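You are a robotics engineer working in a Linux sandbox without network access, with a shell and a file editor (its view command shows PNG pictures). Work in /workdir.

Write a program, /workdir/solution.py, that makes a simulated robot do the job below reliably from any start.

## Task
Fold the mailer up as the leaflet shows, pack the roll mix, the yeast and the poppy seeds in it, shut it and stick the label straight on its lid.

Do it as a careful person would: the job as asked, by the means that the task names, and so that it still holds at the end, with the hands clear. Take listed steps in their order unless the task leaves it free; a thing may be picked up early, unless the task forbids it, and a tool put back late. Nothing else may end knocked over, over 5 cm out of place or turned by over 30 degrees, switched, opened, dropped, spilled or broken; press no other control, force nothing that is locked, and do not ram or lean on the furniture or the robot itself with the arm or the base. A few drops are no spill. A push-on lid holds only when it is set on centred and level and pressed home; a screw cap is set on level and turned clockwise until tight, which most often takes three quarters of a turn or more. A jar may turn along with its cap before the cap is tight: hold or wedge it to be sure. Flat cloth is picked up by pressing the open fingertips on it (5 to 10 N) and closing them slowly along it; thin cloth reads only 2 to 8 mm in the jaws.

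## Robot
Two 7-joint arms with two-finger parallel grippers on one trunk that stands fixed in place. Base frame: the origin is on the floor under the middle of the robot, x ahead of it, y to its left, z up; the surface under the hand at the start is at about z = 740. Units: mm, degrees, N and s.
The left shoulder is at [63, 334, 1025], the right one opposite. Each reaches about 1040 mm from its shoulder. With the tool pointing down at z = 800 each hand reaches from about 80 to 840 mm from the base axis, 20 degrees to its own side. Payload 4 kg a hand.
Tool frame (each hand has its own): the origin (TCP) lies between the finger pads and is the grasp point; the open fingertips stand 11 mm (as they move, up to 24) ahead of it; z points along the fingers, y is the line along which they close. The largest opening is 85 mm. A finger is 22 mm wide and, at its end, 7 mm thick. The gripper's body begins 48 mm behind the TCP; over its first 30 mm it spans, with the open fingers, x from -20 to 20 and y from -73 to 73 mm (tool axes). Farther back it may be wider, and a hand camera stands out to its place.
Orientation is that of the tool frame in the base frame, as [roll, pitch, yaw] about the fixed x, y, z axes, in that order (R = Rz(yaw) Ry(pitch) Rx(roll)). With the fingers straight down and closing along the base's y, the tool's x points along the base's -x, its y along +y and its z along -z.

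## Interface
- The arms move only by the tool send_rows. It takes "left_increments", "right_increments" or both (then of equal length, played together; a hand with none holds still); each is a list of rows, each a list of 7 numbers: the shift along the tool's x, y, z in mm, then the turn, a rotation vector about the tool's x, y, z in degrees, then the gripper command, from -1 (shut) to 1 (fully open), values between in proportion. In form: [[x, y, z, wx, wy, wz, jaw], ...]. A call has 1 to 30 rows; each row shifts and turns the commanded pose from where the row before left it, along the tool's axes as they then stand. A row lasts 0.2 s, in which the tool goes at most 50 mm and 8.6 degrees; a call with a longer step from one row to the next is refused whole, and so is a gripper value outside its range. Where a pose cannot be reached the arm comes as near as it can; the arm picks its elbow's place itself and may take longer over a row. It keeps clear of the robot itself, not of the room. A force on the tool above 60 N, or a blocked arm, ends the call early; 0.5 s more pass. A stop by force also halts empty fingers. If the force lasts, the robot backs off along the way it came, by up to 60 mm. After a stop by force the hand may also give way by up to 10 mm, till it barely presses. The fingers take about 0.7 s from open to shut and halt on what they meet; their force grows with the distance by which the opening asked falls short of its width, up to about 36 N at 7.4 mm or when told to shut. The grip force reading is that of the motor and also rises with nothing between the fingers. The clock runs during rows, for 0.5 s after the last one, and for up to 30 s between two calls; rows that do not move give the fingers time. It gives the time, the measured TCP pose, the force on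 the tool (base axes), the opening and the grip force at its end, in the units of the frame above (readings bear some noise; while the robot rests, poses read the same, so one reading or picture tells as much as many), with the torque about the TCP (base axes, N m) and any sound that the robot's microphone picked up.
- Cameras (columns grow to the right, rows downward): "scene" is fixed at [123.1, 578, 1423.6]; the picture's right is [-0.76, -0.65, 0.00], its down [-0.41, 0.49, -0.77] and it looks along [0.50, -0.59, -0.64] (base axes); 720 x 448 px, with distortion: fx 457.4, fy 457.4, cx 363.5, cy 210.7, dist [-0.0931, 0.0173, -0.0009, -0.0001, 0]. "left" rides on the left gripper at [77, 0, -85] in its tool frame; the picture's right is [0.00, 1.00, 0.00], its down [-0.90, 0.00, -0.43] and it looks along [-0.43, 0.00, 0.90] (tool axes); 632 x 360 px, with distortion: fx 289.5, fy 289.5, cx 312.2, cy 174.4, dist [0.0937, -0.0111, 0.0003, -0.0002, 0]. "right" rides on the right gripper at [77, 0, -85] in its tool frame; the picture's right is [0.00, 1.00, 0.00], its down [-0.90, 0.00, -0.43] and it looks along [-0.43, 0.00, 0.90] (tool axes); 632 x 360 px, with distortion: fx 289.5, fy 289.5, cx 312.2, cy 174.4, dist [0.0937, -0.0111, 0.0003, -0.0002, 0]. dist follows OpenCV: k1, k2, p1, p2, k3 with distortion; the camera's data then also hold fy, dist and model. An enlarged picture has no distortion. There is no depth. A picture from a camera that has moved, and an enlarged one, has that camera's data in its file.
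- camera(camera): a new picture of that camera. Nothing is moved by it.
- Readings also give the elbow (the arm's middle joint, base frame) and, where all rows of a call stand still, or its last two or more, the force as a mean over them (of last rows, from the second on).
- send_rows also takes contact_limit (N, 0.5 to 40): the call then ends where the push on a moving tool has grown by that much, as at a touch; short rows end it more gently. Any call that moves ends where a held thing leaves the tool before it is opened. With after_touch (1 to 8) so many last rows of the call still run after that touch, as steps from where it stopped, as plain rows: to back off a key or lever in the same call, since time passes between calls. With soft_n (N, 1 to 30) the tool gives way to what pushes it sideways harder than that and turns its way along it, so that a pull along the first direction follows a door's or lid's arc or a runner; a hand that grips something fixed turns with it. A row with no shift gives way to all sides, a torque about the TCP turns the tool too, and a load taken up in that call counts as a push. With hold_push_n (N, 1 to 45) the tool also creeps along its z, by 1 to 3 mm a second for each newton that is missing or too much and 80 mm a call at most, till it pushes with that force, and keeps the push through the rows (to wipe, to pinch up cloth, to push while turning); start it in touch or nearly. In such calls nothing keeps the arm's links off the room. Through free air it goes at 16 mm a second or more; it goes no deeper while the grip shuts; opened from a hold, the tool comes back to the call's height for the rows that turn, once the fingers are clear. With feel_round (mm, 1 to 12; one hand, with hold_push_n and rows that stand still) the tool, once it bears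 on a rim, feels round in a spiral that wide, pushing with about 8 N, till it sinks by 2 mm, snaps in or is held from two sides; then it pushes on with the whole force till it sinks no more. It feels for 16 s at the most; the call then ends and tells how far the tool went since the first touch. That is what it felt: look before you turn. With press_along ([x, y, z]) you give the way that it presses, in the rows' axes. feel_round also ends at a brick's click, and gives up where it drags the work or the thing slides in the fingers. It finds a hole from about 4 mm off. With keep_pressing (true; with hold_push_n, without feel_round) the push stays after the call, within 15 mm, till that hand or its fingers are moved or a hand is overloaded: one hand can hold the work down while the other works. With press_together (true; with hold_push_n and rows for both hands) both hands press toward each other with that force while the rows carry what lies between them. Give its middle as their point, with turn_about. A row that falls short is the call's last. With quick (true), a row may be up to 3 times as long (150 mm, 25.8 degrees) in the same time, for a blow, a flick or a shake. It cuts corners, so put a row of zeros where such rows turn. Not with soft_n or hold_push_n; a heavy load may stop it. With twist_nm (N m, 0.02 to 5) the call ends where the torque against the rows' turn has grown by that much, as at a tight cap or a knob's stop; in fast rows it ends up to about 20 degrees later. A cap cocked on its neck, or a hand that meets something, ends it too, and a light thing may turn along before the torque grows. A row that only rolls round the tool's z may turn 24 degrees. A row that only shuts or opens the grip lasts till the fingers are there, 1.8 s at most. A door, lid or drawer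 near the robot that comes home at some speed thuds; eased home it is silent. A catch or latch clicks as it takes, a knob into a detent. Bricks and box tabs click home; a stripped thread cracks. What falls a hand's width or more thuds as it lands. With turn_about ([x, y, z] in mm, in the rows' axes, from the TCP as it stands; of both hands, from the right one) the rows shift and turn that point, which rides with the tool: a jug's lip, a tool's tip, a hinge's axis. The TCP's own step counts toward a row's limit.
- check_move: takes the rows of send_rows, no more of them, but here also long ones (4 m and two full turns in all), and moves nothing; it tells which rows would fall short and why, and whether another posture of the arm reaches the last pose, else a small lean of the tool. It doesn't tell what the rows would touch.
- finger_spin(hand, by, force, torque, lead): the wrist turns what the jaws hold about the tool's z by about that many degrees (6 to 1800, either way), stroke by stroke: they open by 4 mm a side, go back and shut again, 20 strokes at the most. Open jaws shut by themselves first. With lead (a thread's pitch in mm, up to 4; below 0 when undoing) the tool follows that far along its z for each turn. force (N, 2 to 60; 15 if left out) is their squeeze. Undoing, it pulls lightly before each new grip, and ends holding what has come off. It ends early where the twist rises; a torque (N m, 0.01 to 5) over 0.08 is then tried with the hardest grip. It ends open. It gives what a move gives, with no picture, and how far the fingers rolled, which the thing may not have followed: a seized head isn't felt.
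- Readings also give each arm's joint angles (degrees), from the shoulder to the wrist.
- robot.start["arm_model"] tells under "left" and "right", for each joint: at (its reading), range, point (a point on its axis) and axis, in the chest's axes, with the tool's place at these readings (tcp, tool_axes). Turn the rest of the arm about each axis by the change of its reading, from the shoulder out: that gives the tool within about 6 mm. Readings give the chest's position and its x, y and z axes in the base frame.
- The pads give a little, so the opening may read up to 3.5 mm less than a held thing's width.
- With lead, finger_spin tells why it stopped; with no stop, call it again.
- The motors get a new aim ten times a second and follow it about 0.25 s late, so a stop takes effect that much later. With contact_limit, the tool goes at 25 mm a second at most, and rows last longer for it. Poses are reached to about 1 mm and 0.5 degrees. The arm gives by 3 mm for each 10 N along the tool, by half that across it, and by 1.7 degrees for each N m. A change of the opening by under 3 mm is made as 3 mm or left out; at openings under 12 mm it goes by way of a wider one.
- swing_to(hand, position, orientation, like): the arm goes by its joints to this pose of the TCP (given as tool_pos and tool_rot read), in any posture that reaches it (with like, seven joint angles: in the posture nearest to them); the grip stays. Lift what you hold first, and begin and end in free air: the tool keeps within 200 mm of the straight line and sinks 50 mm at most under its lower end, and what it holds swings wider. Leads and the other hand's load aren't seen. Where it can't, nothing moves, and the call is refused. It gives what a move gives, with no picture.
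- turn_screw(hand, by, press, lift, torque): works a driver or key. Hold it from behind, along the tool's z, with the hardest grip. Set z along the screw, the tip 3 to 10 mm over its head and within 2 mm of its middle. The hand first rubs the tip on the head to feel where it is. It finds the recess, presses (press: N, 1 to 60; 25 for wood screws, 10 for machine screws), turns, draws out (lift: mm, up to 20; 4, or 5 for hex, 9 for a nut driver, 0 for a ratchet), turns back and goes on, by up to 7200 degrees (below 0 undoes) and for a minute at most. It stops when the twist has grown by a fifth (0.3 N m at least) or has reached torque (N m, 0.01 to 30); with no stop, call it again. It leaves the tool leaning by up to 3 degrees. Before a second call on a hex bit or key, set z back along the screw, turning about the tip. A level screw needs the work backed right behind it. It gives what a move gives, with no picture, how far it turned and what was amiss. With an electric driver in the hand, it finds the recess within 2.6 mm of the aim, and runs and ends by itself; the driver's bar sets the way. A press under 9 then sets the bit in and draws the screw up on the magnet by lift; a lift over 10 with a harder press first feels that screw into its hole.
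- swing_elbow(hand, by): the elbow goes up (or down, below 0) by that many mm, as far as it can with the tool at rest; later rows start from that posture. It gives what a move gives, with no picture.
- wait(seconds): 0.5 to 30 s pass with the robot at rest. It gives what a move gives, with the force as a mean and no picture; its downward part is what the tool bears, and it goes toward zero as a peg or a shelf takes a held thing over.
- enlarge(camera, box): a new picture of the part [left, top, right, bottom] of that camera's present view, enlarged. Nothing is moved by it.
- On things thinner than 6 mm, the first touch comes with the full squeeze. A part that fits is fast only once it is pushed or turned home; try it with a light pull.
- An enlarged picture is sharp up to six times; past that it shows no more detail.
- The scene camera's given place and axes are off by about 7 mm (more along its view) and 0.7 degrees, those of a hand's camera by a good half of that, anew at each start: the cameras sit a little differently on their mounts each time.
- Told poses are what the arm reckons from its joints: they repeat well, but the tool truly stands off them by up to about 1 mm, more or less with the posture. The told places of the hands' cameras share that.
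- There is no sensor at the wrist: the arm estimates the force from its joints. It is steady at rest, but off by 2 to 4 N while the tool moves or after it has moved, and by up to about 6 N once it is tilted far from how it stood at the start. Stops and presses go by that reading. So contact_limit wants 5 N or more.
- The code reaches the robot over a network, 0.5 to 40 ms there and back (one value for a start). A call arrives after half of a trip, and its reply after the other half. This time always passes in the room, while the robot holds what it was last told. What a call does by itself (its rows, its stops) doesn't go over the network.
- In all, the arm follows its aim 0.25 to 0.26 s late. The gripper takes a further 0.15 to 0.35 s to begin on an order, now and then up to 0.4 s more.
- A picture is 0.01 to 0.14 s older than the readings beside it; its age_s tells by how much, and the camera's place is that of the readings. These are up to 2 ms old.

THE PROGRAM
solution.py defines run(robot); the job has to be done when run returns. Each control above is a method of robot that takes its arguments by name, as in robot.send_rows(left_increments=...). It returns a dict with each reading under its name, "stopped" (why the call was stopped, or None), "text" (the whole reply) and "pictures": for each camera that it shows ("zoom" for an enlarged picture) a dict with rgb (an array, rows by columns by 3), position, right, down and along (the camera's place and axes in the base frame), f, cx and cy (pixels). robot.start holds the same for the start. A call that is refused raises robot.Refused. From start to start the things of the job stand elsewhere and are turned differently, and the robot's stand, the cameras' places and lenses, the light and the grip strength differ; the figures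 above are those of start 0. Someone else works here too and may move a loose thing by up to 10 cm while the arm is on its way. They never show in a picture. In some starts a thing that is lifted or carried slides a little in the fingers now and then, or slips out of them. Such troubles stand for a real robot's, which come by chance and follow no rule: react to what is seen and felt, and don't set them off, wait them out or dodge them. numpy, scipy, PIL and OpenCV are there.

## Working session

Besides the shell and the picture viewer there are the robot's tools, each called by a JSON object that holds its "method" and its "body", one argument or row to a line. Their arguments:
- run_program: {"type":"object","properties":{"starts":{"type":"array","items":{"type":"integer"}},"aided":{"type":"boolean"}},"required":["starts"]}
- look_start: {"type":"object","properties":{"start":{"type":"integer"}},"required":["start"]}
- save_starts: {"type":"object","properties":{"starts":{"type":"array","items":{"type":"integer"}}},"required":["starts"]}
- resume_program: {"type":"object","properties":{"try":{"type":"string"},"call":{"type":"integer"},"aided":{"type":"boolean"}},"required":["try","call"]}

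Start 0 reads:
time: 0.0
left_tool_pos: [499.6, 378.8, 1000.6]
left_tool_rot: [-179.9, 0.1, -179.9]
left_wrist_force: [0.0, 0.0, 0.0]
left_ft_torque: [0.0, 0.0, 0.0]
left_gripper_width: 85.2
left_grip_force: 0.0
left_joint angles: [37.8, 33.7, 72.8, 91.4, -32.8, 79.4, -141.5]
left_elbow: [254.0, 191.9, 1371.0]
right_tool_pos: [522.3, -150.4, 981.6]
right_tool_rot: [-180.0, 0.1, -179.9]
right_wrist_force: [0.0, 0.0, 0.0]
right_ft_torque: [0.0, 0.0, 0.0]
right_gripper_width: 85.2
right_grip_force: 0.1
right_joint angles: [-1.8, 33.6, -39.1, 80.2, 21.5, 73.6, 141.4]
right_elbow: [290.0, -344.1, 1376.9]
chest position: [-0.1, -0.0, 1024.9]
chest axes: [[1.0, 0.0004, 0.0], [-0.0004, 1.0, 0.0], [0.0, 0.0, 1.0]]
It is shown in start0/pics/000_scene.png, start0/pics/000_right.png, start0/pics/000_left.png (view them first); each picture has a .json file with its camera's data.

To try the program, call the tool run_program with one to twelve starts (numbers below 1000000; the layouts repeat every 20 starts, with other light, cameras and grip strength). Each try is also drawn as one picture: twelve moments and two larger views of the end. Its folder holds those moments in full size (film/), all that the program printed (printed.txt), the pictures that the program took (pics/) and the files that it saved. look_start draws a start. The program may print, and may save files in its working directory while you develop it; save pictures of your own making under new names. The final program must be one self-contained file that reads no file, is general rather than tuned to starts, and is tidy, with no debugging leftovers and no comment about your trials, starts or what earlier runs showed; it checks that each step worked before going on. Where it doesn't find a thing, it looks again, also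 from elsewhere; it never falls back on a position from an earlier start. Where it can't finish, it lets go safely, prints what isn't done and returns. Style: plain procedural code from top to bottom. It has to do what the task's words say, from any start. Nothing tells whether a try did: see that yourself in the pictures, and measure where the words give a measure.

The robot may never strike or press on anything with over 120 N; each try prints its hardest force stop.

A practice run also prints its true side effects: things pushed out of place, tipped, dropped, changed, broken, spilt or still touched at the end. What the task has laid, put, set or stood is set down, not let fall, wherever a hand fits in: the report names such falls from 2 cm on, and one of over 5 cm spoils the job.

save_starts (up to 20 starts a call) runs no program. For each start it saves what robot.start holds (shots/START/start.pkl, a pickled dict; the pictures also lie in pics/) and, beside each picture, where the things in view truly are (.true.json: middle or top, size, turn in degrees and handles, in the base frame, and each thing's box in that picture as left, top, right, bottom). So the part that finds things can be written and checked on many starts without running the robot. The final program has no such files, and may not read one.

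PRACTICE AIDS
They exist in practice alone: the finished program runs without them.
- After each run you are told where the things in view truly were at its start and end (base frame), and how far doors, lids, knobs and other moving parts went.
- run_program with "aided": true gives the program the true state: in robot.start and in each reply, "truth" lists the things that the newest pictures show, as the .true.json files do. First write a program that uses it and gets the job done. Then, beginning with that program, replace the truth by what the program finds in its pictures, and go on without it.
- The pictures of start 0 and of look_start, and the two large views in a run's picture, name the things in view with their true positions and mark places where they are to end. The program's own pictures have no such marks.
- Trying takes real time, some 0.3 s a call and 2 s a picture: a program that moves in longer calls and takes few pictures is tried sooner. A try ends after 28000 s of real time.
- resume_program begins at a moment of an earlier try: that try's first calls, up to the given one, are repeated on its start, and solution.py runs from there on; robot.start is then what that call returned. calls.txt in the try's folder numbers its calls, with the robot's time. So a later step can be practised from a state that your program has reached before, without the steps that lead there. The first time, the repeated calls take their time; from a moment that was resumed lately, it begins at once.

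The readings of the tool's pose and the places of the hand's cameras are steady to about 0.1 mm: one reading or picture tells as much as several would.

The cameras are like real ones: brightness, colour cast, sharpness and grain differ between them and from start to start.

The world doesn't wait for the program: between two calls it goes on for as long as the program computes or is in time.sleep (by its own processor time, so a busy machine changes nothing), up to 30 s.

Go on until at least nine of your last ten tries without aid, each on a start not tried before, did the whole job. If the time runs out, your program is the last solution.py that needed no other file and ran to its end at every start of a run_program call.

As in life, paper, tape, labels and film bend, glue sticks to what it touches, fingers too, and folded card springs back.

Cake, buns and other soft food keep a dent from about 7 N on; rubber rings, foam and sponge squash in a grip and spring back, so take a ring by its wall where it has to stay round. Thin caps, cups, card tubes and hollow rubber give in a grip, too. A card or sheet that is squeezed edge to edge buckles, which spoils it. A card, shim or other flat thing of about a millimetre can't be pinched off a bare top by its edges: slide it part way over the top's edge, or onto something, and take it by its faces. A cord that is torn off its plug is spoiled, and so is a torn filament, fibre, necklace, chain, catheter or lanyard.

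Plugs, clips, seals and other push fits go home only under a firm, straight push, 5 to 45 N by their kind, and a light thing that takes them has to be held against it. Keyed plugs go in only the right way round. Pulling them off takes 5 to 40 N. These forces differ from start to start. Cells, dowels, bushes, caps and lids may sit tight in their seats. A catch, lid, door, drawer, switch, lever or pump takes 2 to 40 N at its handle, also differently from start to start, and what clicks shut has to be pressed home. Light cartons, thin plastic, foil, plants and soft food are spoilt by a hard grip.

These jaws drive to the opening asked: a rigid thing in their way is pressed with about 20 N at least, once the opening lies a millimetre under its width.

```bash
cd /workdir; ls -laR . | head -50; cat start0/pics/*.json; nproc; free -g; python3 -V
```

```text
.:
total 16
drwxr-xr-x  4 agent agent 4096 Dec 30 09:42 .
drwxr-xr-x 22 root  root  4096 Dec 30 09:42 ..
drwxr-xr-x  2 agent agent 4096 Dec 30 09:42 pics
drwxr-xr-x  3 agent agent 4096 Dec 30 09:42 start0

./pics:
total 8
drwxr-xr-x 2 agent agent 4096 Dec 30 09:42 .
drwxr-xr-x 4 agent agent 4096 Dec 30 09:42 ..

./start0:
total 12
drwxr-xr-x 3 agent agent 4096 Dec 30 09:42 .
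drwxr-xr-x 4 agent agent 4096 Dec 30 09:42 ..
drwxr-xr-x 2 agent agent 4096 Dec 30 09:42 pics

./start0/pics:
total 1108
drwxr-xr-x 2 agent agent   4096 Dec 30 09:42 .
drwxr-xr-x 3 agent agent   4096 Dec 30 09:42 ..
-rw-r--r-- 1 agent agent    274 Jan  1  1970 000_left.json
-rw-r--r-- 1 agent agent 282894 Jan  1  1970 000_left.png
-rw-r--r-- 1 agent agent    275 Jan  1  1970 000_right.json
-rw-r--r-- 1 agent agent 308162 Jan  1  1970 000_right.png
-rw-r--r-- 1 agent agent    275 Jan  1  1970 000_scene.json
-rw-r--r-- 1 agent agent 513793 Jan  1  1970 000_scene.png
{"position": [422.8, 380.3, 1085.6], "right": [-0.0024, 1.0, -0.0029], "down": [0.9022, 0.0034, 0.4313], "along": [0.4313, -0.0016, -0.9022], "f": 289.5, "cx": 312.2, "cy": 174.4, "fy": 289.5, "dist": [0.0937, -0.0111, 0.0003, -0.0002, 0], "model": "radial", "age_s": 0.023}{"position": [444.3, -150.5, 1066.3], "right": [-0.0019, 1.0, -0.0011], "down": [0.9025, 0.0021, 0.4306], "along": [0.4306, -0.0002, -0.9025], "f": 289.5, "cx": 312.2, "cy": 174.4, "fy": 289.5, "dist": [0.0937, -0.0111, 0.0003, -0.0002, 0], "model": "radial", "age_s": 0.038}{"position": [123.1, 578.0, 1423.6], "right": [-0.7633, -0.646, 0.0], "down": [-0.4114, 0.4861, -0.771], "along": [0.4981, -0.5885, -0.6368], "f": 457.4, "cx": 363.5, "cy": 210.7, "fy": 457.4, "dist": [-0.0931, 0.0173, -0.0009, -0.0001, 0], "model": "radial", "age_s": 0.045}2
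               total        used        free      shared  buff/cache   available
Mem:               3           0           3           0           0           3
Swap:              0           0           0
Python 3.13.15
```

View /workdir/start0/pics/000_scene.png

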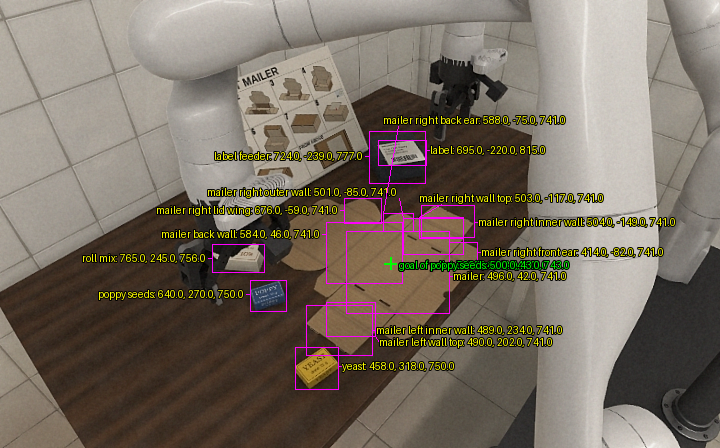

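View /workdir/start0/pics/000_right.png

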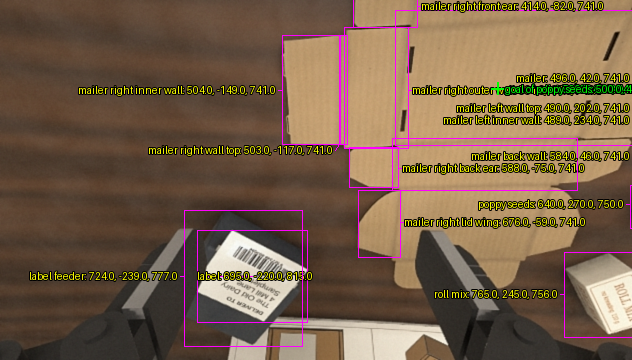

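View /workdir/start0/pics/000_left.png

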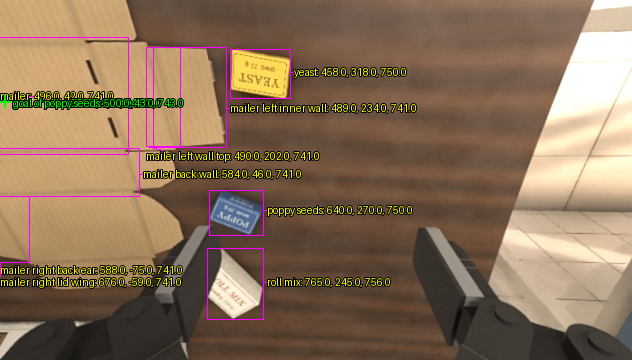

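{"method": "save_starts", "body": {
  "starts": [0,1,2,3,4,5,6,7,8,9,10,11,12,13,14,15,16,17,18,19]
}}

```text
shots/0: start.pkl, pics/000_scene.true.json, pics/000_right.true.json, pics/000_left.true.json
shots/1: start.pkl, pics/000_scene.true.json, pics/000_right.true.json, pics/000_left.true.json
shots/2: start.pkl, pics/000_scene.true.json, pics/000_right.true.json, pics/000_left.true.json
shots/3: start.pkl, pics/000_scene.true.json, pics/000_right.true.json, pics/000_left.true.json
shots/4: start.pkl, pics/000_scene.true.json, pics/000_right.true.json, pics/000_left.true.json
shots/5: start.pkl, pics/000_scene.true.json, pics/000_right.true.json, pics/000_left.true.json
shots/6: start.pkl, pics/000_scene.true.json, pics/000_right.true.json, pics/000_left.true.json
shots/7: start.pkl, pics/000_scene.true.json, pics/000_right.true.json, pics/000_left.true.json
shots/8: start.pkl, pics/000_scene.true.json, pics/000_right.true.json, pics/000_left.true.json
shots/9: start.pkl, pics/000_scene.true.json, pics/000_right.true.json, pics/000_left.true.json
shots/10: start.pkl, pics/000_scene.true.json, pics/000_right.true.json, pics/000_left.true.json
shots/11: start.pkl, pics/000_scene.true.json, pics/000_right.true.json, pics/000_left.true.json
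shots/12: start.pkl, pics/000_scene.true.json, pics/000_right.true.json, pics/000_left.true.json
shots/13: start.pkl, pics/000_scene.true.json, pics/000_right.true.json, pics/000_left.true.json
shots/14: start.pkl, pics/000_scene.true.json, pics/000_right.true.json, pics/000_left.true.json
shots/15: start.pkl, pics/000_scene.true.json, pics/000_right.true.json, pics/000_left.true.json
shots/16: start.pkl, pics/000_scene.true.json, pics/000_right.true.json, pics/000_left.true.json
shots/17: start.pkl, pics/000_scene.true.json, pics/000_right.true.json, pics/000_left.true.json
shots/18: start.pkl, pics/000_scene.true.json, pics/000_right.true.json, pics/000_left.true.json
shots/19: start.pkl, pics/000_scene.true.json, pics/000_right.true.json, pics/000_left.true.json
```

```bash
cd /workdir; ls -R shots/0; cat shots/0/pics/000_scene.true.json; echo; python3 -c "
import pickle
d=pickle.load(open('shots/0/start.pkl','rb'))
for k,v in d.items():
    if k=='pictures':
        for c,p in v.items(): print(c,{kk:(vv if kk!='rgb' else vv.shape) for kk,vv in p.items()})
    else: print(k,':',v)
"
```

```text
shots/0:
pics
start.pkl

shots/0/pics:
000_left.json
000_left.png
000_left.true.json
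000_right.json
000_right.png
000_right.true.json
000_scene.json
000_scene.png
000_scene.true.json
{"time_s": 0.0, "things": [{"name": "mailer", "centre": [496.0, 42.0, 741.0], "size": [196.0, 118.0, 3.0], "yaw": -88.0, "tilt": 0, "foot_top_z": [740.0, 743.0], "box": [346, 231, 449, 313]}, {"name": "roll mix", "centre": [765.0, 245.0, 756.0], "size": [100.0, 52.0, 32.0], "yaw": 35.0, "tilt": 0, "foot_top_z": [740.0, 772.0], "box": [212, 244, 264, 272]}, {"name": "mailer inside", "top": [500.0, 43.0, 743.0], "size": [152.0, 91.0], "yaw": -88.0}, {"name": "yeast", "centre": [458.0, 318.0, 750.0], "size": [60.0, 40.0, 20.0], "yaw": -99.0, "tilt": 0, "foot_top_z": [740.0, 760.0], "box": [295, 347, 338, 389]}, {"name": "poppy seeds", "centre": [640.0, 270.0, 750.0], "size": [60.0, 40.0, 20.0], "yaw": -116.0, "tilt": 0, "foot_top_z": [740.0, 760.0], "box": [250, 280, 286, 311]}, {"name": "label", "centre": [695.0, -220.0, 815.0], "size": [95.0, 95.0, 0.0], "yaw": -124.0, "tilt": 0, "foot_top_z": [814.0, 816.0], "box": [378, 140, 426, 165]}, {"name": "mailer right inner wall", "centre": [504.0, -149.0, 741.0], "handles": [[505.0, -170.0, 741.0]], "moves": "turns", "axis": [-1.0, -0.04, 0.0], "pivot": [503.0, -121.0, 741.0], "now": 0.0, "shut_open": [90.0, 0.0], "box": [421, 205, 474, 237]}, {"name": "mailer right wall top", "centre": [503.0, -117.0, 741.0], "moves": "turns", "axis": [-1.0, -0.04, 0.0], "pivot": [502.0, -114.0, 741.0], "now": 0.0, "shut_open": [90.0, 0.0], "box": [419, 217, 463, 238]}, {"name": "mailer right outer wall", "centre": [501.0, -85.0, 741.0], "moves": "turns", "axis": [-1.0, -0.04, 0.0], "pivot": [500.0, -56.0, 741.0], "now": -0.0, "shut_open": [90.0, 0.0], "box": [403, 218, 463, 254]}, {"name": "mailer right back ear", "centre": [588.0, -75.0, 741.0],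 "handles": [[585.0, -96.0, 741.0]], "moves": "turns", "axis": [-1.0, -0.04, 0.0], "pivot": [589.0, -49.0, 741.0], "now": 0.0, "shut_open": [90.0, 0.0], "box": [383, 213, 413, 231]}, {"name": "mailer right front ear", "centre": [414.0, -82.0, 741.0], "handles": [[419.0, -103.0, 741.0]], "moves": "turns", "axis": [-1.0, -0.04, 0.0], "pivot": [411.0, -56.0, 741.0], "now": -0.0, "shut_open": [90.0, 0.0], "box": [449, 242, 477, 267]}, {"name": "mailer left inner wall", "centre": [489.0, 234.0, 741.0], "handles": [[488.0, 255.0, 741.0]], "moves": "turns", "axis": [1.0, 0.04, 0.0], "pivot": [490.0, 205.0, 741.0], "now": 0.0, "shut_open": [90.0, 0.0], "box": [306, 305, 372, 355]}, {"name": "mailer right lid wing", "centre": [676.0, -59.0, 741.0], "handles": [[689.0, -78.0, 741.0]], "moves": "turns", "axis": [-1.0, -0.04, 0.0], "pivot": [672.0, -38.0, 741.0], "now": 0.0, "shut_open": [90.0, 0.0], "box": [344, 198, 381, 223]}, {"name": "label feeder", "centre": [724.0, -239.0, 777.0], "size": [120.0, 118.0, 75.0], "yaw": -124.0, "tilt": 0, "foot_top_z": [740.0, 815.0], "box": [369, 131, 425, 183]}, {"name": "mailer left wall top", "centre": [490.0, 202.0, 741.0], "moves": "turns", "axis": [1.0, 0.04, 0.0], "pivot": [490.0, 199.0, 741.0], "now": 0.0, "shut_open": [90.0, 0.0], "box": [326, 302, 375, 336]}, {"name": "mailer back wall", "centre": [584.0, 46.0, 741.0], "moves": "turns", "axis": [0.04, -1.0, 0.0], "pivot": [555.0, 45.0, 741.0], "now": -0.0, "shut_open": [90.0, 0.0], "box": [326, 222, 402, 283]}]}
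stopped : None
text : time: 0.0
left_tool_pos: [499.6, 378.8, 1000.6]
left_tool_rot: [-179.9, 0.1, -179.9]
left_wrist_force: [0.0, 0.0, 0.0]
left_ft_torque: [0.0, 0.0, 0.0]
left_gripper_width: 85.2
left_grip_force: 0.0
left_joint angles: [37.8, 33.7, 72.8, 91.4, -32.8, 79.4, -141.5]
left_elbow: [254.0, 191.9, 1371.0]
right_tool_pos: [522.3, -150.4, 981.6]
right_tool_rot: [-180.0, 0.1, -179.9]
right_wrist_force: [0.0, 0.0, 0.0]
right_ft_torque: [0.0, 0.0, 0.0]
right_gripper_width: 85.2
right_grip_force: 0.1
right_joint angles: [-1.8, 33.6, -39.1, 80.2, 21.5, 73.6, 141.4]
right_elbow: [290.0, -344.1, 1376.9]
chest position: [-0.1, -0.0, 1024.9]
chest axes: [[1.0, 0.0004, 0.0], [-0.0004, 1.0, 0.0], [0.0, 0.0, 1.0]]
time : 0.0
left_tool_pos : [499.6, 378.8, 1000.6]
left_tool_rot : [-179.9, 0.1, -179.9]
left_wrist_force : [0.0, 0.0, 0.0]
left_ft_torque : [0.0, 0.0, 0.0]
left_gripper_width : 85.2
left_grip_force : 0.0
left_joint angles : [37.8, 33.7, 72.8, 91.4, -32.8, 79.4, -141.5]
left_elbow : [254.0, 191.9, 1371.0]
right_tool_pos : [522.3, -150.4, 981.6]
right_tool_rot : [-180.0, 0.1, -179.9]
right_wrist_force : [0.0, 0.0, 0.0]
right_ft_torque : [0.0, 0.0, 0.0]
right_gripper_width : 85.2
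right_grip_force : 0.1
right_joint angles : [-1.8, 33.6, -39.1, 80.2, 21.5, 73.6, 141.4]
right_elbow : [290.0, -344.1, 1376.9]
chest position : [-0.1, -0.0, 1024.9]
chest axes : [[1.0, 0.0004, 0.0], [-0.0004, 1.0, 0.0], [0.0, 0.0, 1.0]]
scene {'position': array([ 123.1,  578. , 1423.6]), 'right': array([-0.7633, -0.646 ,  0.    ]), 'down': array([-0.4114,  0.4861, -0.771 ]), 'along': array([ 0.4981, -0.5885, -0.6368]), 'f': 457.4, 'cx': 363.5, 'cy': 210.7, 'fy': 457.4, 'dist': array([-0.0931,  0.0173, -0.0009, -0.0001,  0.    ]), 'model': 'radial', 'age_s': 0.045, 'rgb': (448, 720, 3)}
right {'position': array([ 444.3, -150.5, 1066.3]), 'right': array([-0.0019,  1.    , -0.0011]), 'down': array([0.9025, 0.0021, 0.4306]), 'along': array([ 4.306e-01, -2.000e-04, -9.025e-01]), 'f': 289.5, 'cx': 312.2, 'cy': 174.4, 'fy': 289.5, 'dist': array([ 0.0937, -0.0111,  0.0003, -0.0002,  0.    ]), 'model': 'radial', 'age_s': 0.038, 'rgb': (360, 632, 3)}
left {'position': array([ 422.8,  380.3, 1085.6]), 'right': array([-0.0024,  1.    , -0.0029]), 'down': array([0.9022, 0.0034, 0.4313]), 'along': array([ 0.4313, -0.0016, -0.9022]), 'f': 289.5, 'cx': 312.2, 'cy': 174.4, 'fy': 289.5, 'dist': array([ 0.0937, -0.0111,  0.0003, -0.0002,  0.    ]), 'model': 'radial', 'age_s': 0.023, 'rgb': (360, 632, 3)}
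arm_model : {'left': {'at': [37.78, 33.7, 72.78, 91.4, -32.81, 79.35, -141.54], 'range': [[-175.0, 175.0], [-126.0, 126.0], [-175.0, 175.0], [2.0, 145.0], [-175.0, 175.0], [-117.0, 117.0], [-175.0, 175.0]], 'point': [[60.0, 330.0, -128.4], [63.3, 334.2, 0.0], [159.5, 267.8, 175.0], [254.6, 191.7, 346.7], [417.7, 314.7, 304.8], [499.2, 379.4, 285.3], [499.7, 378.9, 117.8]], 'axis': [[0.0, 0.0, -1.0], [0.6126, 0.7904, 0.0], [0.4386, -0.3399, 0.8319], [-0.4467, 0.7208, 0.53], [0.7689, 0.6122, -0.1846], [-0.6233, 0.782, -0.0031], [0.0021, -0.0023, -1.0]], 'slides': [False, False, False, False, False, False, False], 'tcp': [500.0, 378.5, -24.2], 'tool_axes': [[-1.0, -0.0017, -0.0021], [-0.0017, 1.0, -0.0023], [0.0021, -0.0023, -1.0]]}, 'right': {'at': [-1.8, 33.65, -39.15, 80.15, 21.45, 73.63, 141.44], 'range': [[-175.0, 175.0], [-126.0, 126.0], [-175.0, 175.0], [2.0, 145.0], [-175.0, 175.0], [-117.0, 117.0], [-175.0, 175.0]], 'point': [[60.0, -330.0, -128.4], [59.8, -335.4, 0.0], [176.1, -345.4, 175.1], [289.5, -344.0, 352.5], [442.6, -214.2, 296.2], [521.9, -150.6, 266.4], [522.1, -150.6, 98.9]], 'axis': [[0.0, 0.0, 1.0], [0.0315, 0.9995, 0.0], [-0.5538, 0.0174, -0.8325], [-0.5009, 0.7917, 0.3498], [-0.7501, -0.5987, 0.281], [-0.6242, 0.7813, -0.0013], [-0.0016, 0.0004, 1.0]], 'slides': [False, False, False, False, False, False, False], 'tcp': [522.3, -150.6, -43.1], 'tool_axes': [[-1.0, -0.001, -0.0016], [-0.001, 1.0, -0.0004], [0.0016, -0.0004, -1.0]]}}
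```

```bash
cd /workdir; python3 -c "
import json,pickle,numpy as np
for s in range(20):
    T={}
    for c in ['scene','left','right']:
        for t in json.load(open(f'shots/{s}/pics/000_{c}.true.json'))['things']: T[t['name']]=t
    d=pickle.load(open(f'shots/{s}/start.pkl','rb'))
    print('---',s, d['left_tool_pos'], d['right_tool_pos'], d['pictures']['scene']['position'], d['chest position'])
    for n,t in T.items():
        if 'size' in t: print('  ',n,t.get('centre',t.get('top')),t['size'],t['yaw'],t.get('foot_top_z'))
    if s<2: print(sorted(T))
"
python3 -c "
from PIL import Image
W=Image.new('RGB',(720*3,448*3))
for k,ss in enumerate([range(0,9),range(9,18)]):
  for i,s in enumerate(ss):
    W.paste(Image.open(f'/workdir/shots/{s}/pics/000_scene.png'),(720*(i%3),448*(i//3)))
  W.save(f'/tmp/m{k}.png')
"
```

```text
--- 0 [499.6, 378.8, 1000.6] [522.3, -150.4, 981.6] [ 123.1  578.  1423.6] [-0.1, -0.0, 1024.9]
   mailer [496.0, 42.0, 741.0] [196.0, 118.0, 3.0] -88.0 [740.0, 743.0]
   roll mix [765.0, 245.0, 756.0] [100.0, 52.0, 32.0] 35.0 [740.0, 772.0]
   mailer inside [500.0, 43.0, 743.0] [152.0, 91.0] -88.0 None
   yeast [458.0, 318.0, 750.0] [60.0, 40.0, 20.0] -99.0 [740.0, 760.0]
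   poppy seeds [640.0, 270.0, 750.0] [60.0, 40.0, 20.0] -116.0 [740.0, 760.0]
   label [695.0, -220.0, 815.0] [95.0, 95.0, 0.0] -124.0 [814.0, 816.0]
   label feeder [724.0, -239.0, 777.0] [120.0, 118.0, 75.0] -124.0 [740.0, 815.0]
['label', 'label feeder', 'mailer', 'mailer back wall', 'mailer inside', 'mailer left inner wall', 'mailer left wall top', 'mailer right back ear', 'mailer right front ear', 'mailer right inner wall', 'mailer right lid wing', 'mailer right outer wall', 'mailer right wall top', 'poppy seeds', 'roll mix', 'yeast']
--- 1 [458.8, 445.3, 1068.3] [455.5, -65.3, 1050.4] [  13.6  714.7 1353.1] [0.0, 0.1, 1024.9]
   mailer [401.0, 103.0, 741.0] [196.0, 118.0, 3.0] -104.0 [740.0, 743.0]
   roll mix [614.0, 396.0, 756.0] [100.0, 52.0, 32.0] -65.0 [740.0, 772.0]
   mailer inside [405.0, 102.0, 743.0] [152.0, 91.0] -104.0 None
   yeast [407.0, 440.0, 750.0] [60.0, 40.0, 20.0] -83.0 [740.0, 760.0]
   poppy seeds [559.0, 270.0, 750.0] [60.0, 40.0, 20.0] 98.0 [740.0, 760.0]
   label [534.0, -235.0, 815.0] [95.0, 95.0, 0.0] -78.0 [814.0, 816.0]
   label feeder [569.0, -227.0, 777.0] [120.0, 118.0, 75.0] -78.0 [740.0, 815.0]
['label', 'label feeder', 'mailer', 'mailer back wall', 'mailer inside', 'mailer left inner wall', 'mailer lid', 'mailer right back ear', 'mailer right front ear', 'mailer right inner wall', 'mailer right lid wing', 'mailer right outer wall', 'mailer right wall top', 'poppy seeds', 'roll mix', 'yeast']
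--- 2 [480.0, 254.4, 1061.8] [509.6, -187.8, 1018.1] [  52.5  315.6 1616.1] [-0.0, 0.0, 1024.8]
   mailer [369.0, -78.0, 741.0] [196.0, 118.0, 3.0] -85.0 [740.0, 743.0]
   roll mix [643.0, 184.0, 756.0] [100.0, 52.0, 32.0] 33.0 [740.0, 772.0]
   mailer inside [373.0, -78.0, 743.0] [152.0, 91.0] -85.0 None
   yeast [664.0, 74.0, 750.0] [60.0, 40.0, 20.0] 73.0 [740.0, 760.0]
   poppy seeds [575.0, 279.0, 750.0] [60.0, 40.0, 20.0] -177.0 [740.0, 760.0]
   label [630.0, -336.0, 815.0] [95.0, 95.0, 0.0] -74.0 [814.0, 816.0]
   label feeder [664.0, -326.0, 777.0] [120.0, 118.0, 75.0] -74.0 [740.0, 815.0]
--- 3 [483.3, 396.6, 1018.6] [374.2, -35.1, 1052.4] [ 307.  -552.7 1527.4] [-0.2, -0.1, 1024.7]
   mailer [429.0, 58.0, 741.0] [196.0, 118.0, 3.0] -78.0 [740.0, 743.0]
   roll mix [552.0, 302.0, 756.0] [100.0, 52.0, 32.0] 164.0 [740.0, 772.0]
   mailer inside [433.0, 59.0, 743.0] [152.0, 91.0] -78.0 None
   yeast [526.0, 396.0, 750.0] [60.0, 40.0, 20.0] -22.0 [740.0, 760.0]
   poppy seeds [552.0, 485.0, 750.0] [60.0, 40.0, 20.0] -125.0 [740.0, 760.0]
   label [650.0, -226.0, 815.0] [95.0, 95.0, 0.0] -122.0 [814.0, 816.0]
--- 4 [446.7, 458.3, 1034.5] [376.2, 5.2, 1055.6] [-675.7 1341.7 2234. ] [-0.0, 0.0, 1024.6]
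   mailer [376.0, 89.0, 741.0] [196.0, 118.0, 3.0] -101.0 [740.0, 743.0]
   roll mix [542.0, 251.0, 756.0] [100.0, 52.0, 32.0] -22.0 [740.0, 772.0]
   mailer inside [380.0, 88.0, 743.0] [152.0, 91.0] -101.0 None
   yeast [374.0, 412.0, 750.0] [60.0, 40.0, 20.0] 85.0 [740.0, 760.0]
   poppy seeds [495.0, 410.0, 750.0] [60.0, 40.0, 20.0] 29.0 [740.0, 760.0]
   label [435.0, -354.0, 815.0] [95.0, 95.0, 0.0] -78.0 [814.0, 816.0]
--- 5 [488.8, 392.6, 1082.5] [459.4, -21.2, 981.6] [ 210.2 -539.8 1541.2] [-0.0, 0.1, 1024.8]
   mailer [396.0, 64.0, 741.0] [196.0, 118.0, 3.0] -116.0 [740.0, 743.0]
   roll mix [624.0, 267.0, 756.0] [100.0, 52.0, 32.0] 134.0 [740.0, 772.0]
   mailer inside [400.0, 62.0, 743.0] [152.0, 91.0] -116.0 None
   yeast [482.0, 422.0, 750.0] [60.0, 40.0, 20.0] 111.0 [740.0, 760.0]
   poppy seeds [513.0, 330.0, 750.0] [60.0, 40.0, 20.0] -60.0 [740.0, 760.0]
   label [473.0, -299.0, 815.0] [95.0, 95.0, 0.0] -87.0 [814.0, 816.0]
--- 6 [512.7, 377.1, 1050.6] [372.6, -51.4, 1051.6] [  47.7  686.9 1353.6] [-0.1, -0.1, 1024.9]
   mailer [412.0, 18.0, 741.0] [196.0, 118.0, 3.0] -68.0 [740.0, 743.0]
   roll mix [681.0, 360.0, 756.0] [100.0, 52.0, 32.0] -120.0 [740.0, 772.0]
   mailer inside [416.0, 20.0, 743.0] [152.0, 91.0] -68.0 None
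   yeast [492.0, 366.0, 750.0] [60.0, 40.0, 20.0] 160.0 [740.0, 760.0]
   poppy seeds [589.0, 395.0, 750.0] [60.0, 40.0, 20.0] -76.0 [740.0, 760.0]
   label [507.0, -283.0, 815.0] [95.0, 95.0, 0.0] -106.0 [814.0, 816.0]
--- 7 [426.0, 172.8, 1058.7] [487.3, -240.5, 1035.4] [ 383.1 -746.6 1544.7] [-0.1, -0.1, 1024.9]
   mailer [509.0, -124.0, 741.0] [196.0, 118.0, 3.0] -95.0 [740.0, 743.0]
   roll mix [707.0, 158.0, 756.0] [100.0, 52.0, 32.0] 92.0 [740.0, 772.0]
   mailer inside [513.0, -124.0, 743.0] [152.0, 91.0] -95.0 None
   yeast [423.0, 126.0, 750.0] [60.0, 40.0, 20.0] -47.0 [740.0, 760.0]
   poppy seeds [525.0, 281.0, 750.0] [60.0, 40.0, 20.0] 145.0 [740.0, 760.0]
   label [567.0, -449.0, 815.0] [95.0, 95.0, 0.0] -55.0 [814.0, 816.0]
   label feeder [596.0, -429.0, 777.0] [120.0, 118.0, 75.0] -55.0 [740.0, 815.0]
--- 8 [418.9, 346.6, 1075.8] [444.2, -117.7, 1071.4] [ 230.8 -619.4 1550.3] [0.1, -0.1, 1025.0]
   mailer [541.0, 52.0, 741.0] [196.0, 118.0, 3.0] 141.0 [740.0, 743.0]
   roll mix [550.0, 260.0, 756.0] [100.0, 52.0, 32.0] -107.0 [740.0, 772.0]
   mailer inside [539.0, 49.0, 743.0] [152.0, 91.0] 141.0 None
   yeast [423.0, 306.0, 750.0] [60.0, 40.0, 20.0] 62.0 [740.0, 760.0]
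   poppy seeds [513.0, 451.0, 750.0] [60.0, 40.0, 20.0] -94.0 [740.0, 760.0]
   label [474.0, -325.0, 815.0] [95.0, 95.0, 0.0] -91.0 [814.0, 816.0]
   label feeder [509.0, -326.0, 777.0] [120.0, 118.0, 75.0] -91.0 [740.0, 815.0]
--- 9 [466.6, 279.5, 1030.0] [528.5, -126.3, 1026.1] [ 147.4 -670.1 1375.4] [0.0, -0.0, 1024.8]
   mailer [370.0, 5.0, 741.0] [196.0, 118.0, 3.0] -107.0 [740.0, 743.0]
   roll mix [694.0, 278.0, 756.0] [100.0, 52.0, 32.0] 95.0 [740.0, 772.0]
   mailer inside [374.0, 4.0, 743.0] [152.0, 91.0] -107.0 None
   yeast [493.0, 349.0, 750.0] [60.0, 40.0, 20.0] 39.0 [740.0, 760.0]
   poppy seeds [566.0, 160.0, 750.0] [60.0, 40.0, 20.0] 180.0 [740.0, 760.0]
   label [443.0, -317.0, 815.0] [95.0, 95.0, 0.0] -74.0 [814.0, 816.0]
   label feeder [478.0, -307.0, 777.0] [120.0, 118.0, 75.0] -74.0 [740.0, 815.0]
--- 10 [516.3, 168.6, 1002.8] [435.2, -148.8, 1069.6] [  52.9  356.5 1606.3] [-0.0, 0.0, 1024.6]
   mailer [358.0, -98.0, 741.0] [196.0, 118.0, 3.0] -71.0 [740.0, 743.0]
   roll mix [605.0, 128.0, 756.0] [100.0, 52.0, 32.0] 175.0 [740.0, 772.0]
   mailer inside [362.0, -96.0, 743.0] [152.0, 91.0] -71.0 None
   yeast [352.0, 286.0, 750.0] [60.0, 40.0, 20.0] 120.0 [740.0, 760.0]
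   poppy seeds [405.0, 187.0, 750.0] [60.0, 40.0, 20.0] -3.0 [740.0, 760.0]
   label [549.0, -366.0, 815.0] [95.0, 95.0, 0.0] -73.0 [814.0, 816.0]
--- 11 [472.4, 457.7, 1086.2] [373.0, -49.1, 1030.4] [ 345.7 -465.5 1540.3] [0.1, -0.3, 1024.9]
   mailer [477.0, 66.0, 741.0] [196.0, 118.0, 3.0] -103.0 [740.0, 743.0]
   roll mix [711.0, 310.0, 756.0] [100.0, 52.0, 32.0] -15.0 [740.0, 772.0]
   mailer inside [481.0, 65.0, 743.0] [152.0, 91.0] -103.0 None
   yeast [497.0, 369.0, 750.0] [60.0, 40.0, 20.0] 64.0 [740.0, 760.0]
   poppy seeds [617.0, 422.0, 750.0] [60.0, 40.0, 20.0] 48.0 [740.0, 760.0]
   label [511.0, -204.0, 815.0] [95.0, 95.0, 0.0] -94.0 [814.0, 816.0]
   label feeder [546.0, -206.0, 777.0] [120.0, 118.0, 75.0] -94.0 [740.0, 815.0]
--- 12 [407.6, 564.3, 1085.3] [371.7, 57.8, 1018.9] [ -60.   790.2 1372.1] [-0.1, 0.1, 1024.7]
   mailer [373.0, 236.0, 741.0] [196.0, 118.0, 3.0] -106.0 [740.0, 743.0]
   roll mix [683.0, 452.0, 756.0] [100.0, 52.0, 32.0] -106.0 [740.0, 772.0]
   mailer inside [377.0, 235.0, 743.0] [152.0, 91.0] -106.0 None
   yeast [511.0, 572.0, 750.0] [60.0, 40.0, 20.0] -141.0 [740.0, 760.0]
   poppy seeds [713.0, 295.0, 750.0] [60.0, 40.0, 20.0] -115.0 [740.0, 760.0]
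   label [505.0, -227.0, 815.0] [95.0, 95.0, 0.0] -64.0 [814.0, 816.0]
--- 13 [445.2, 311.1, 1073.4] [533.6, -100.3, 989.2] [ 378.3  654.2 1586.5] [-0.3, 0.1, 1024.6]
   mailer [517.0, 39.0, 741.0] [196.0, 118.0, 3.0] -89.0 [740.0, 743.0]
   roll mix [698.0, 312.0, 756.0] [100.0, 52.0, 32.0] -30.0 [740.0, 772.0]
   mailer inside [521.0, 39.0, 743.0] [152.0, 91.0] -89.0 None
   yeast [461.0, 393.0, 750.0] [60.0, 40.0, 20.0] -4.0 [740.0, 760.0]
   poppy seeds [612.0, 462.0, 750.0] [60.0, 40.0, 20.0] -2.0 [740.0, 760.0]
   label [633.0, -195.0, 815.0] [95.0, 95.0, 0.0] -65.0 [814.0, 816.0]
   label feeder [665.0, -180.0, 777.0] [120.0, 118.0, 75.0] -65.0 [740.0, 815.0]
--- 14 [505.7, 198.2, 993.3] [488.9, -237.0, 1030.3] [ 346.  -716.8 1513.9] [-0.0, -0.0, 1024.9]
   mailer [512.0, -156.0, 741.0] [196.0, 118.0, 3.0] 18.0 [740.0, 743.0]
   roll mix [608.0, 203.0, 756.0] [100.0, 52.0, 32.0] 115.0 [740.0, 772.0]
   mailer inside [511.0, -152.0, 743.0] [152.0, 91.0] 18.0 None
   yeast [358.0, 250.0, 750.0] [60.0, 40.0, 20.0] -129.0 [740.0, 760.0]
   poppy seeds [554.0, 329.0, 750.0] [60.0, 40.0, 20.0] 77.0 [740.0, 760.0]
   label [448.0, -391.0, 815.0] [95.0, 95.0, 0.0] -106.0 [814.0, 816.0]
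   label feeder [482.0, -401.0, 777.0] [120.0, 118.0, 75.0] -106.0 [740.0, 815.0]
--- 15 [473.3, 268.0, 1065.7] [528.5, -125.2, 1028.7] [ -26.6 1266.4 1948.9] [-0.0, -0.0, 1024.6]
   mailer [541.0, 14.0, 741.0] [196.0, 118.0, 3.0] -128.0 [740.0, 743.0]
   roll mix [515.0, 408.0, 756.0] [100.0, 52.0, 32.0] -106.0 [740.0, 772.0]
   mailer inside [544.0, 12.0, 743.0] [152.0, 91.0] -128.0 None
   yeast [506.0, 255.0, 750.0] [60.0, 40.0, 20.0] 150.0 [740.0, 760.0]
   poppy seeds [396.0, 237.0, 750.0] [60.0, 40.0, 20.0] -56.0 [740.0, 760.0]
   label [644.0, -306.0, 815.0] [95.0, 95.0, 0.0] -70.0 [814.0, 816.0]
   label feeder [677.0, -294.0, 777.0] [120.0, 118.0, 75.0] -70.0 [740.0, 815.0]
--- 16 [532.3, 329.7, 1021.7] [533.4, -105.0, 985.2] [ 160.6  639.5 1422.8] [-0.1, 0.1, 1024.8]
   mailer [467.0, -2.0, 741.0] [196.0, 118.0, 3.0] -58.0 [740.0, 743.0]
   roll mix [642.0, 319.0, 756.0] [100.0, 52.0, 32.0] 34.0 [740.0, 772.0]
   mailer inside [470.0, 0.0, 743.0] [152.0, 91.0] -58.0 None
   yeast [411.0, 258.0, 750.0] [60.0, 40.0, 20.0] -2.0 [740.0, 760.0]
   poppy seeds [495.0, 279.0, 750.0] [60.0, 40.0, 20.0] -175.0 [740.0, 760.0]
   label [632.0, -314.0, 815.0] [95.0, 95.0, 0.0] -64.0 [814.0, 816.0]
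   label feeder [664.0, -299.0, 777.0] [120.0, 118.0, 75.0] -64.0 [740.0, 815.0]
--- 17 [468.2, 454.4, 1043.3] [458.1, -36.1, 988.5] [ 394.8 -730.5 1392.1] [-0.0, -0.0, 1024.9]
   mailer [517.0, 136.0, 741.0] [196.0, 118.0, 3.0] -119.0 [740.0, 743.0]
   roll mix [695.0, 354.0, 756.0] [100.0, 52.0, 32.0] 153.0 [740.0, 772.0]
   mailer inside [520.0, 134.0, 743.0] [152.0, 91.0] -119.0 None
   yeast [446.0, 372.0, 750.0] [60.0, 40.0, 20.0] 118.0 [740.0, 760.0]
   poppy seeds [540.0, 435.0, 750.0] [60.0, 40.0, 20.0] 178.0 [740.0, 760.0]
   label [746.0, -303.0, 815.0] [95.0, 95.0, 0.0] -103.0 [814.0, 816.0]
--- 18 [538.4, 315.9, 996.9] [446.5, -110.4, 1073.7] [ 389.9  679.9 1516.3] [0.1, -0.0, 1025.0]
   mailer [527.0, 25.0, 741.0] [196.0, 118.0, 3.0] -52.0 [740.0, 743.0]
   roll mix [589.0, 316.0, 756.0] [100.0, 52.0, 32.0] 113.0 [740.0, 772.0]
   mailer inside [530.0, 27.0, 743.0] [152.0, 91.0] -52.0 None
   yeast [478.0, 312.0, 750.0] [60.0, 40.0, 20.0] -149.0 [740.0, 760.0]
   poppy seeds [683.0, 390.0, 750.0] [60.0, 40.0, 20.0] -107.0 [740.0, 760.0]
   label [508.0, -294.0, 815.0] [95.0, 95.0, 0.0] -111.0 [814.0, 816.0]
--- 19 [533.2, 259.1, 982.1] [515.9, -171.1, 1004.9] [ 316.8 -608.8 1601.4] [-0.0, 0.2, 1024.9]
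   mailer [467.0, -36.0, 741.0] [196.0, 118.0, 3.0] -71.0 [740.0, 743.0]
   roll mix [693.0, 252.0, 756.0] [100.0, 52.0, 32.0] 54.0 [740.0, 772.0]
   mailer inside [471.0, -35.0, 743.0] [152.0, 91.0] -71.0 None
   yeast [496.0, 253.0, 750.0] [60.0, 40.0, 20.0] 176.0 [740.0, 760.0]
   poppy seeds [422.0, 330.0, 750.0] [60.0, 40.0, 20.0] 132.0 [740.0, 760.0]
   label [653.0, -350.0, 815.0] [95.0, 95.0, 0.0] -62.0 [814.0, 816.0]
```

View /tmp/m0.png

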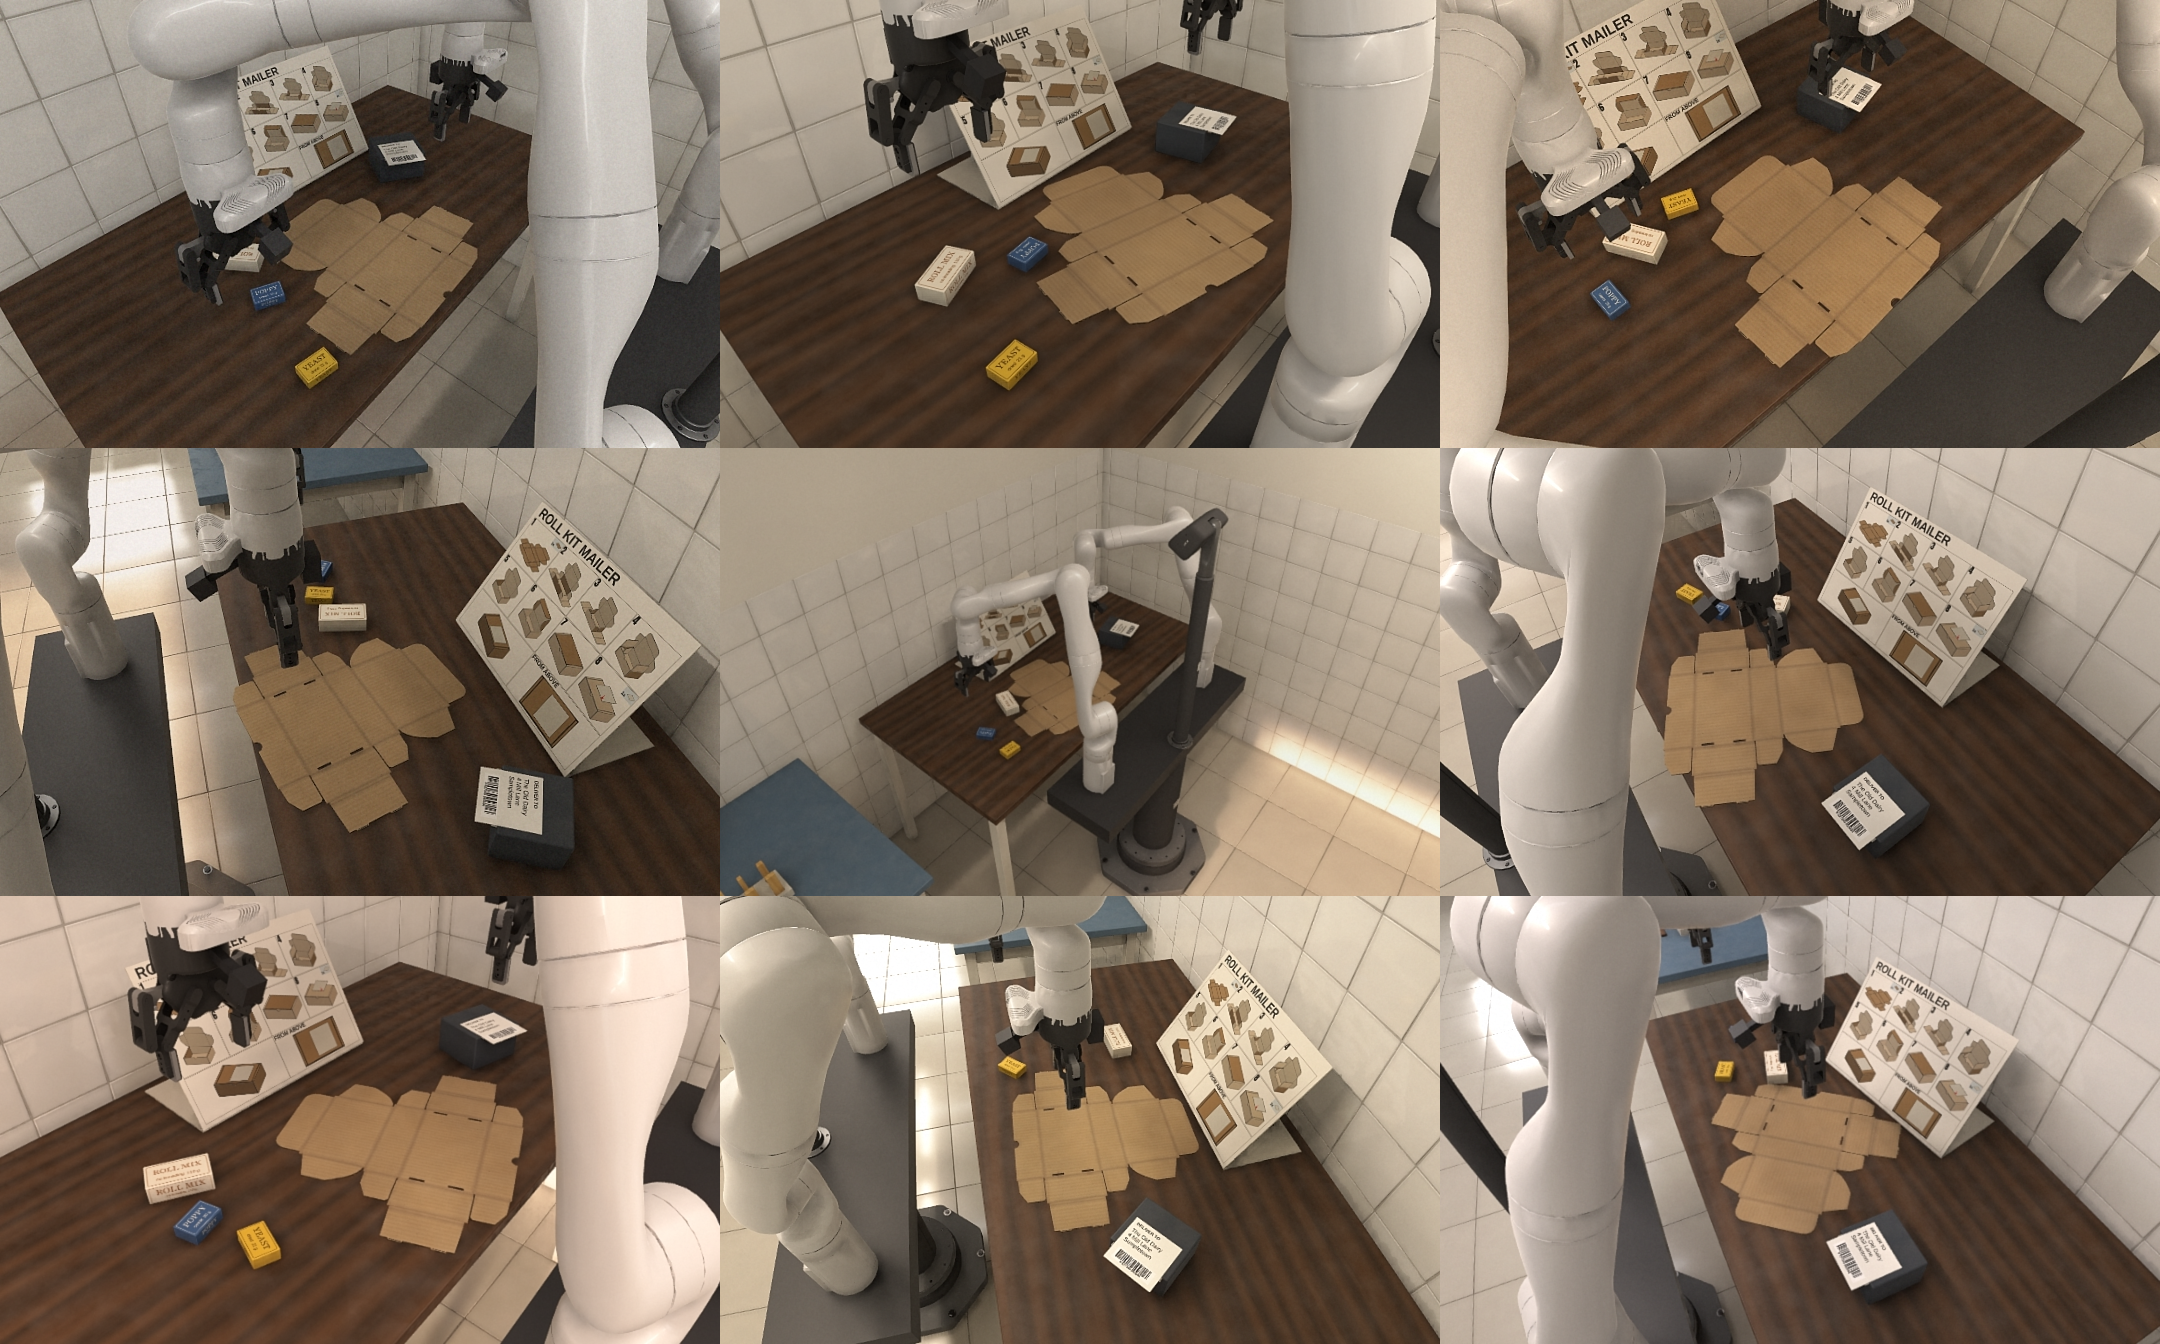

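```bash
cd /workdir; cat > solution.py <<'EOF'
import numpy as np, json
from PIL import Image
def run(robot):
    for t in robot.start.get('truth', []): print(t)
    r = robot.enlarge(camera='scene', box=[450, 50, 710, 330])
    r = robot.enlarge(camera='scene', box=[490, 50, 630, 190])
    print(r['text'])
    r = robot.enlarge(camera='scene', box=[220, 170, 480, 400])
    r = robot.enlarge(camera='scene', box=[460, 300, 600, 430])
    print({k:(v if k!='rgb' else v.shape) for k,v in r['pictures']['zoom'].items()})
    print([m for m in dir(robot) if not m.startswith('_')])
EOF
```

```text
(no output)
```

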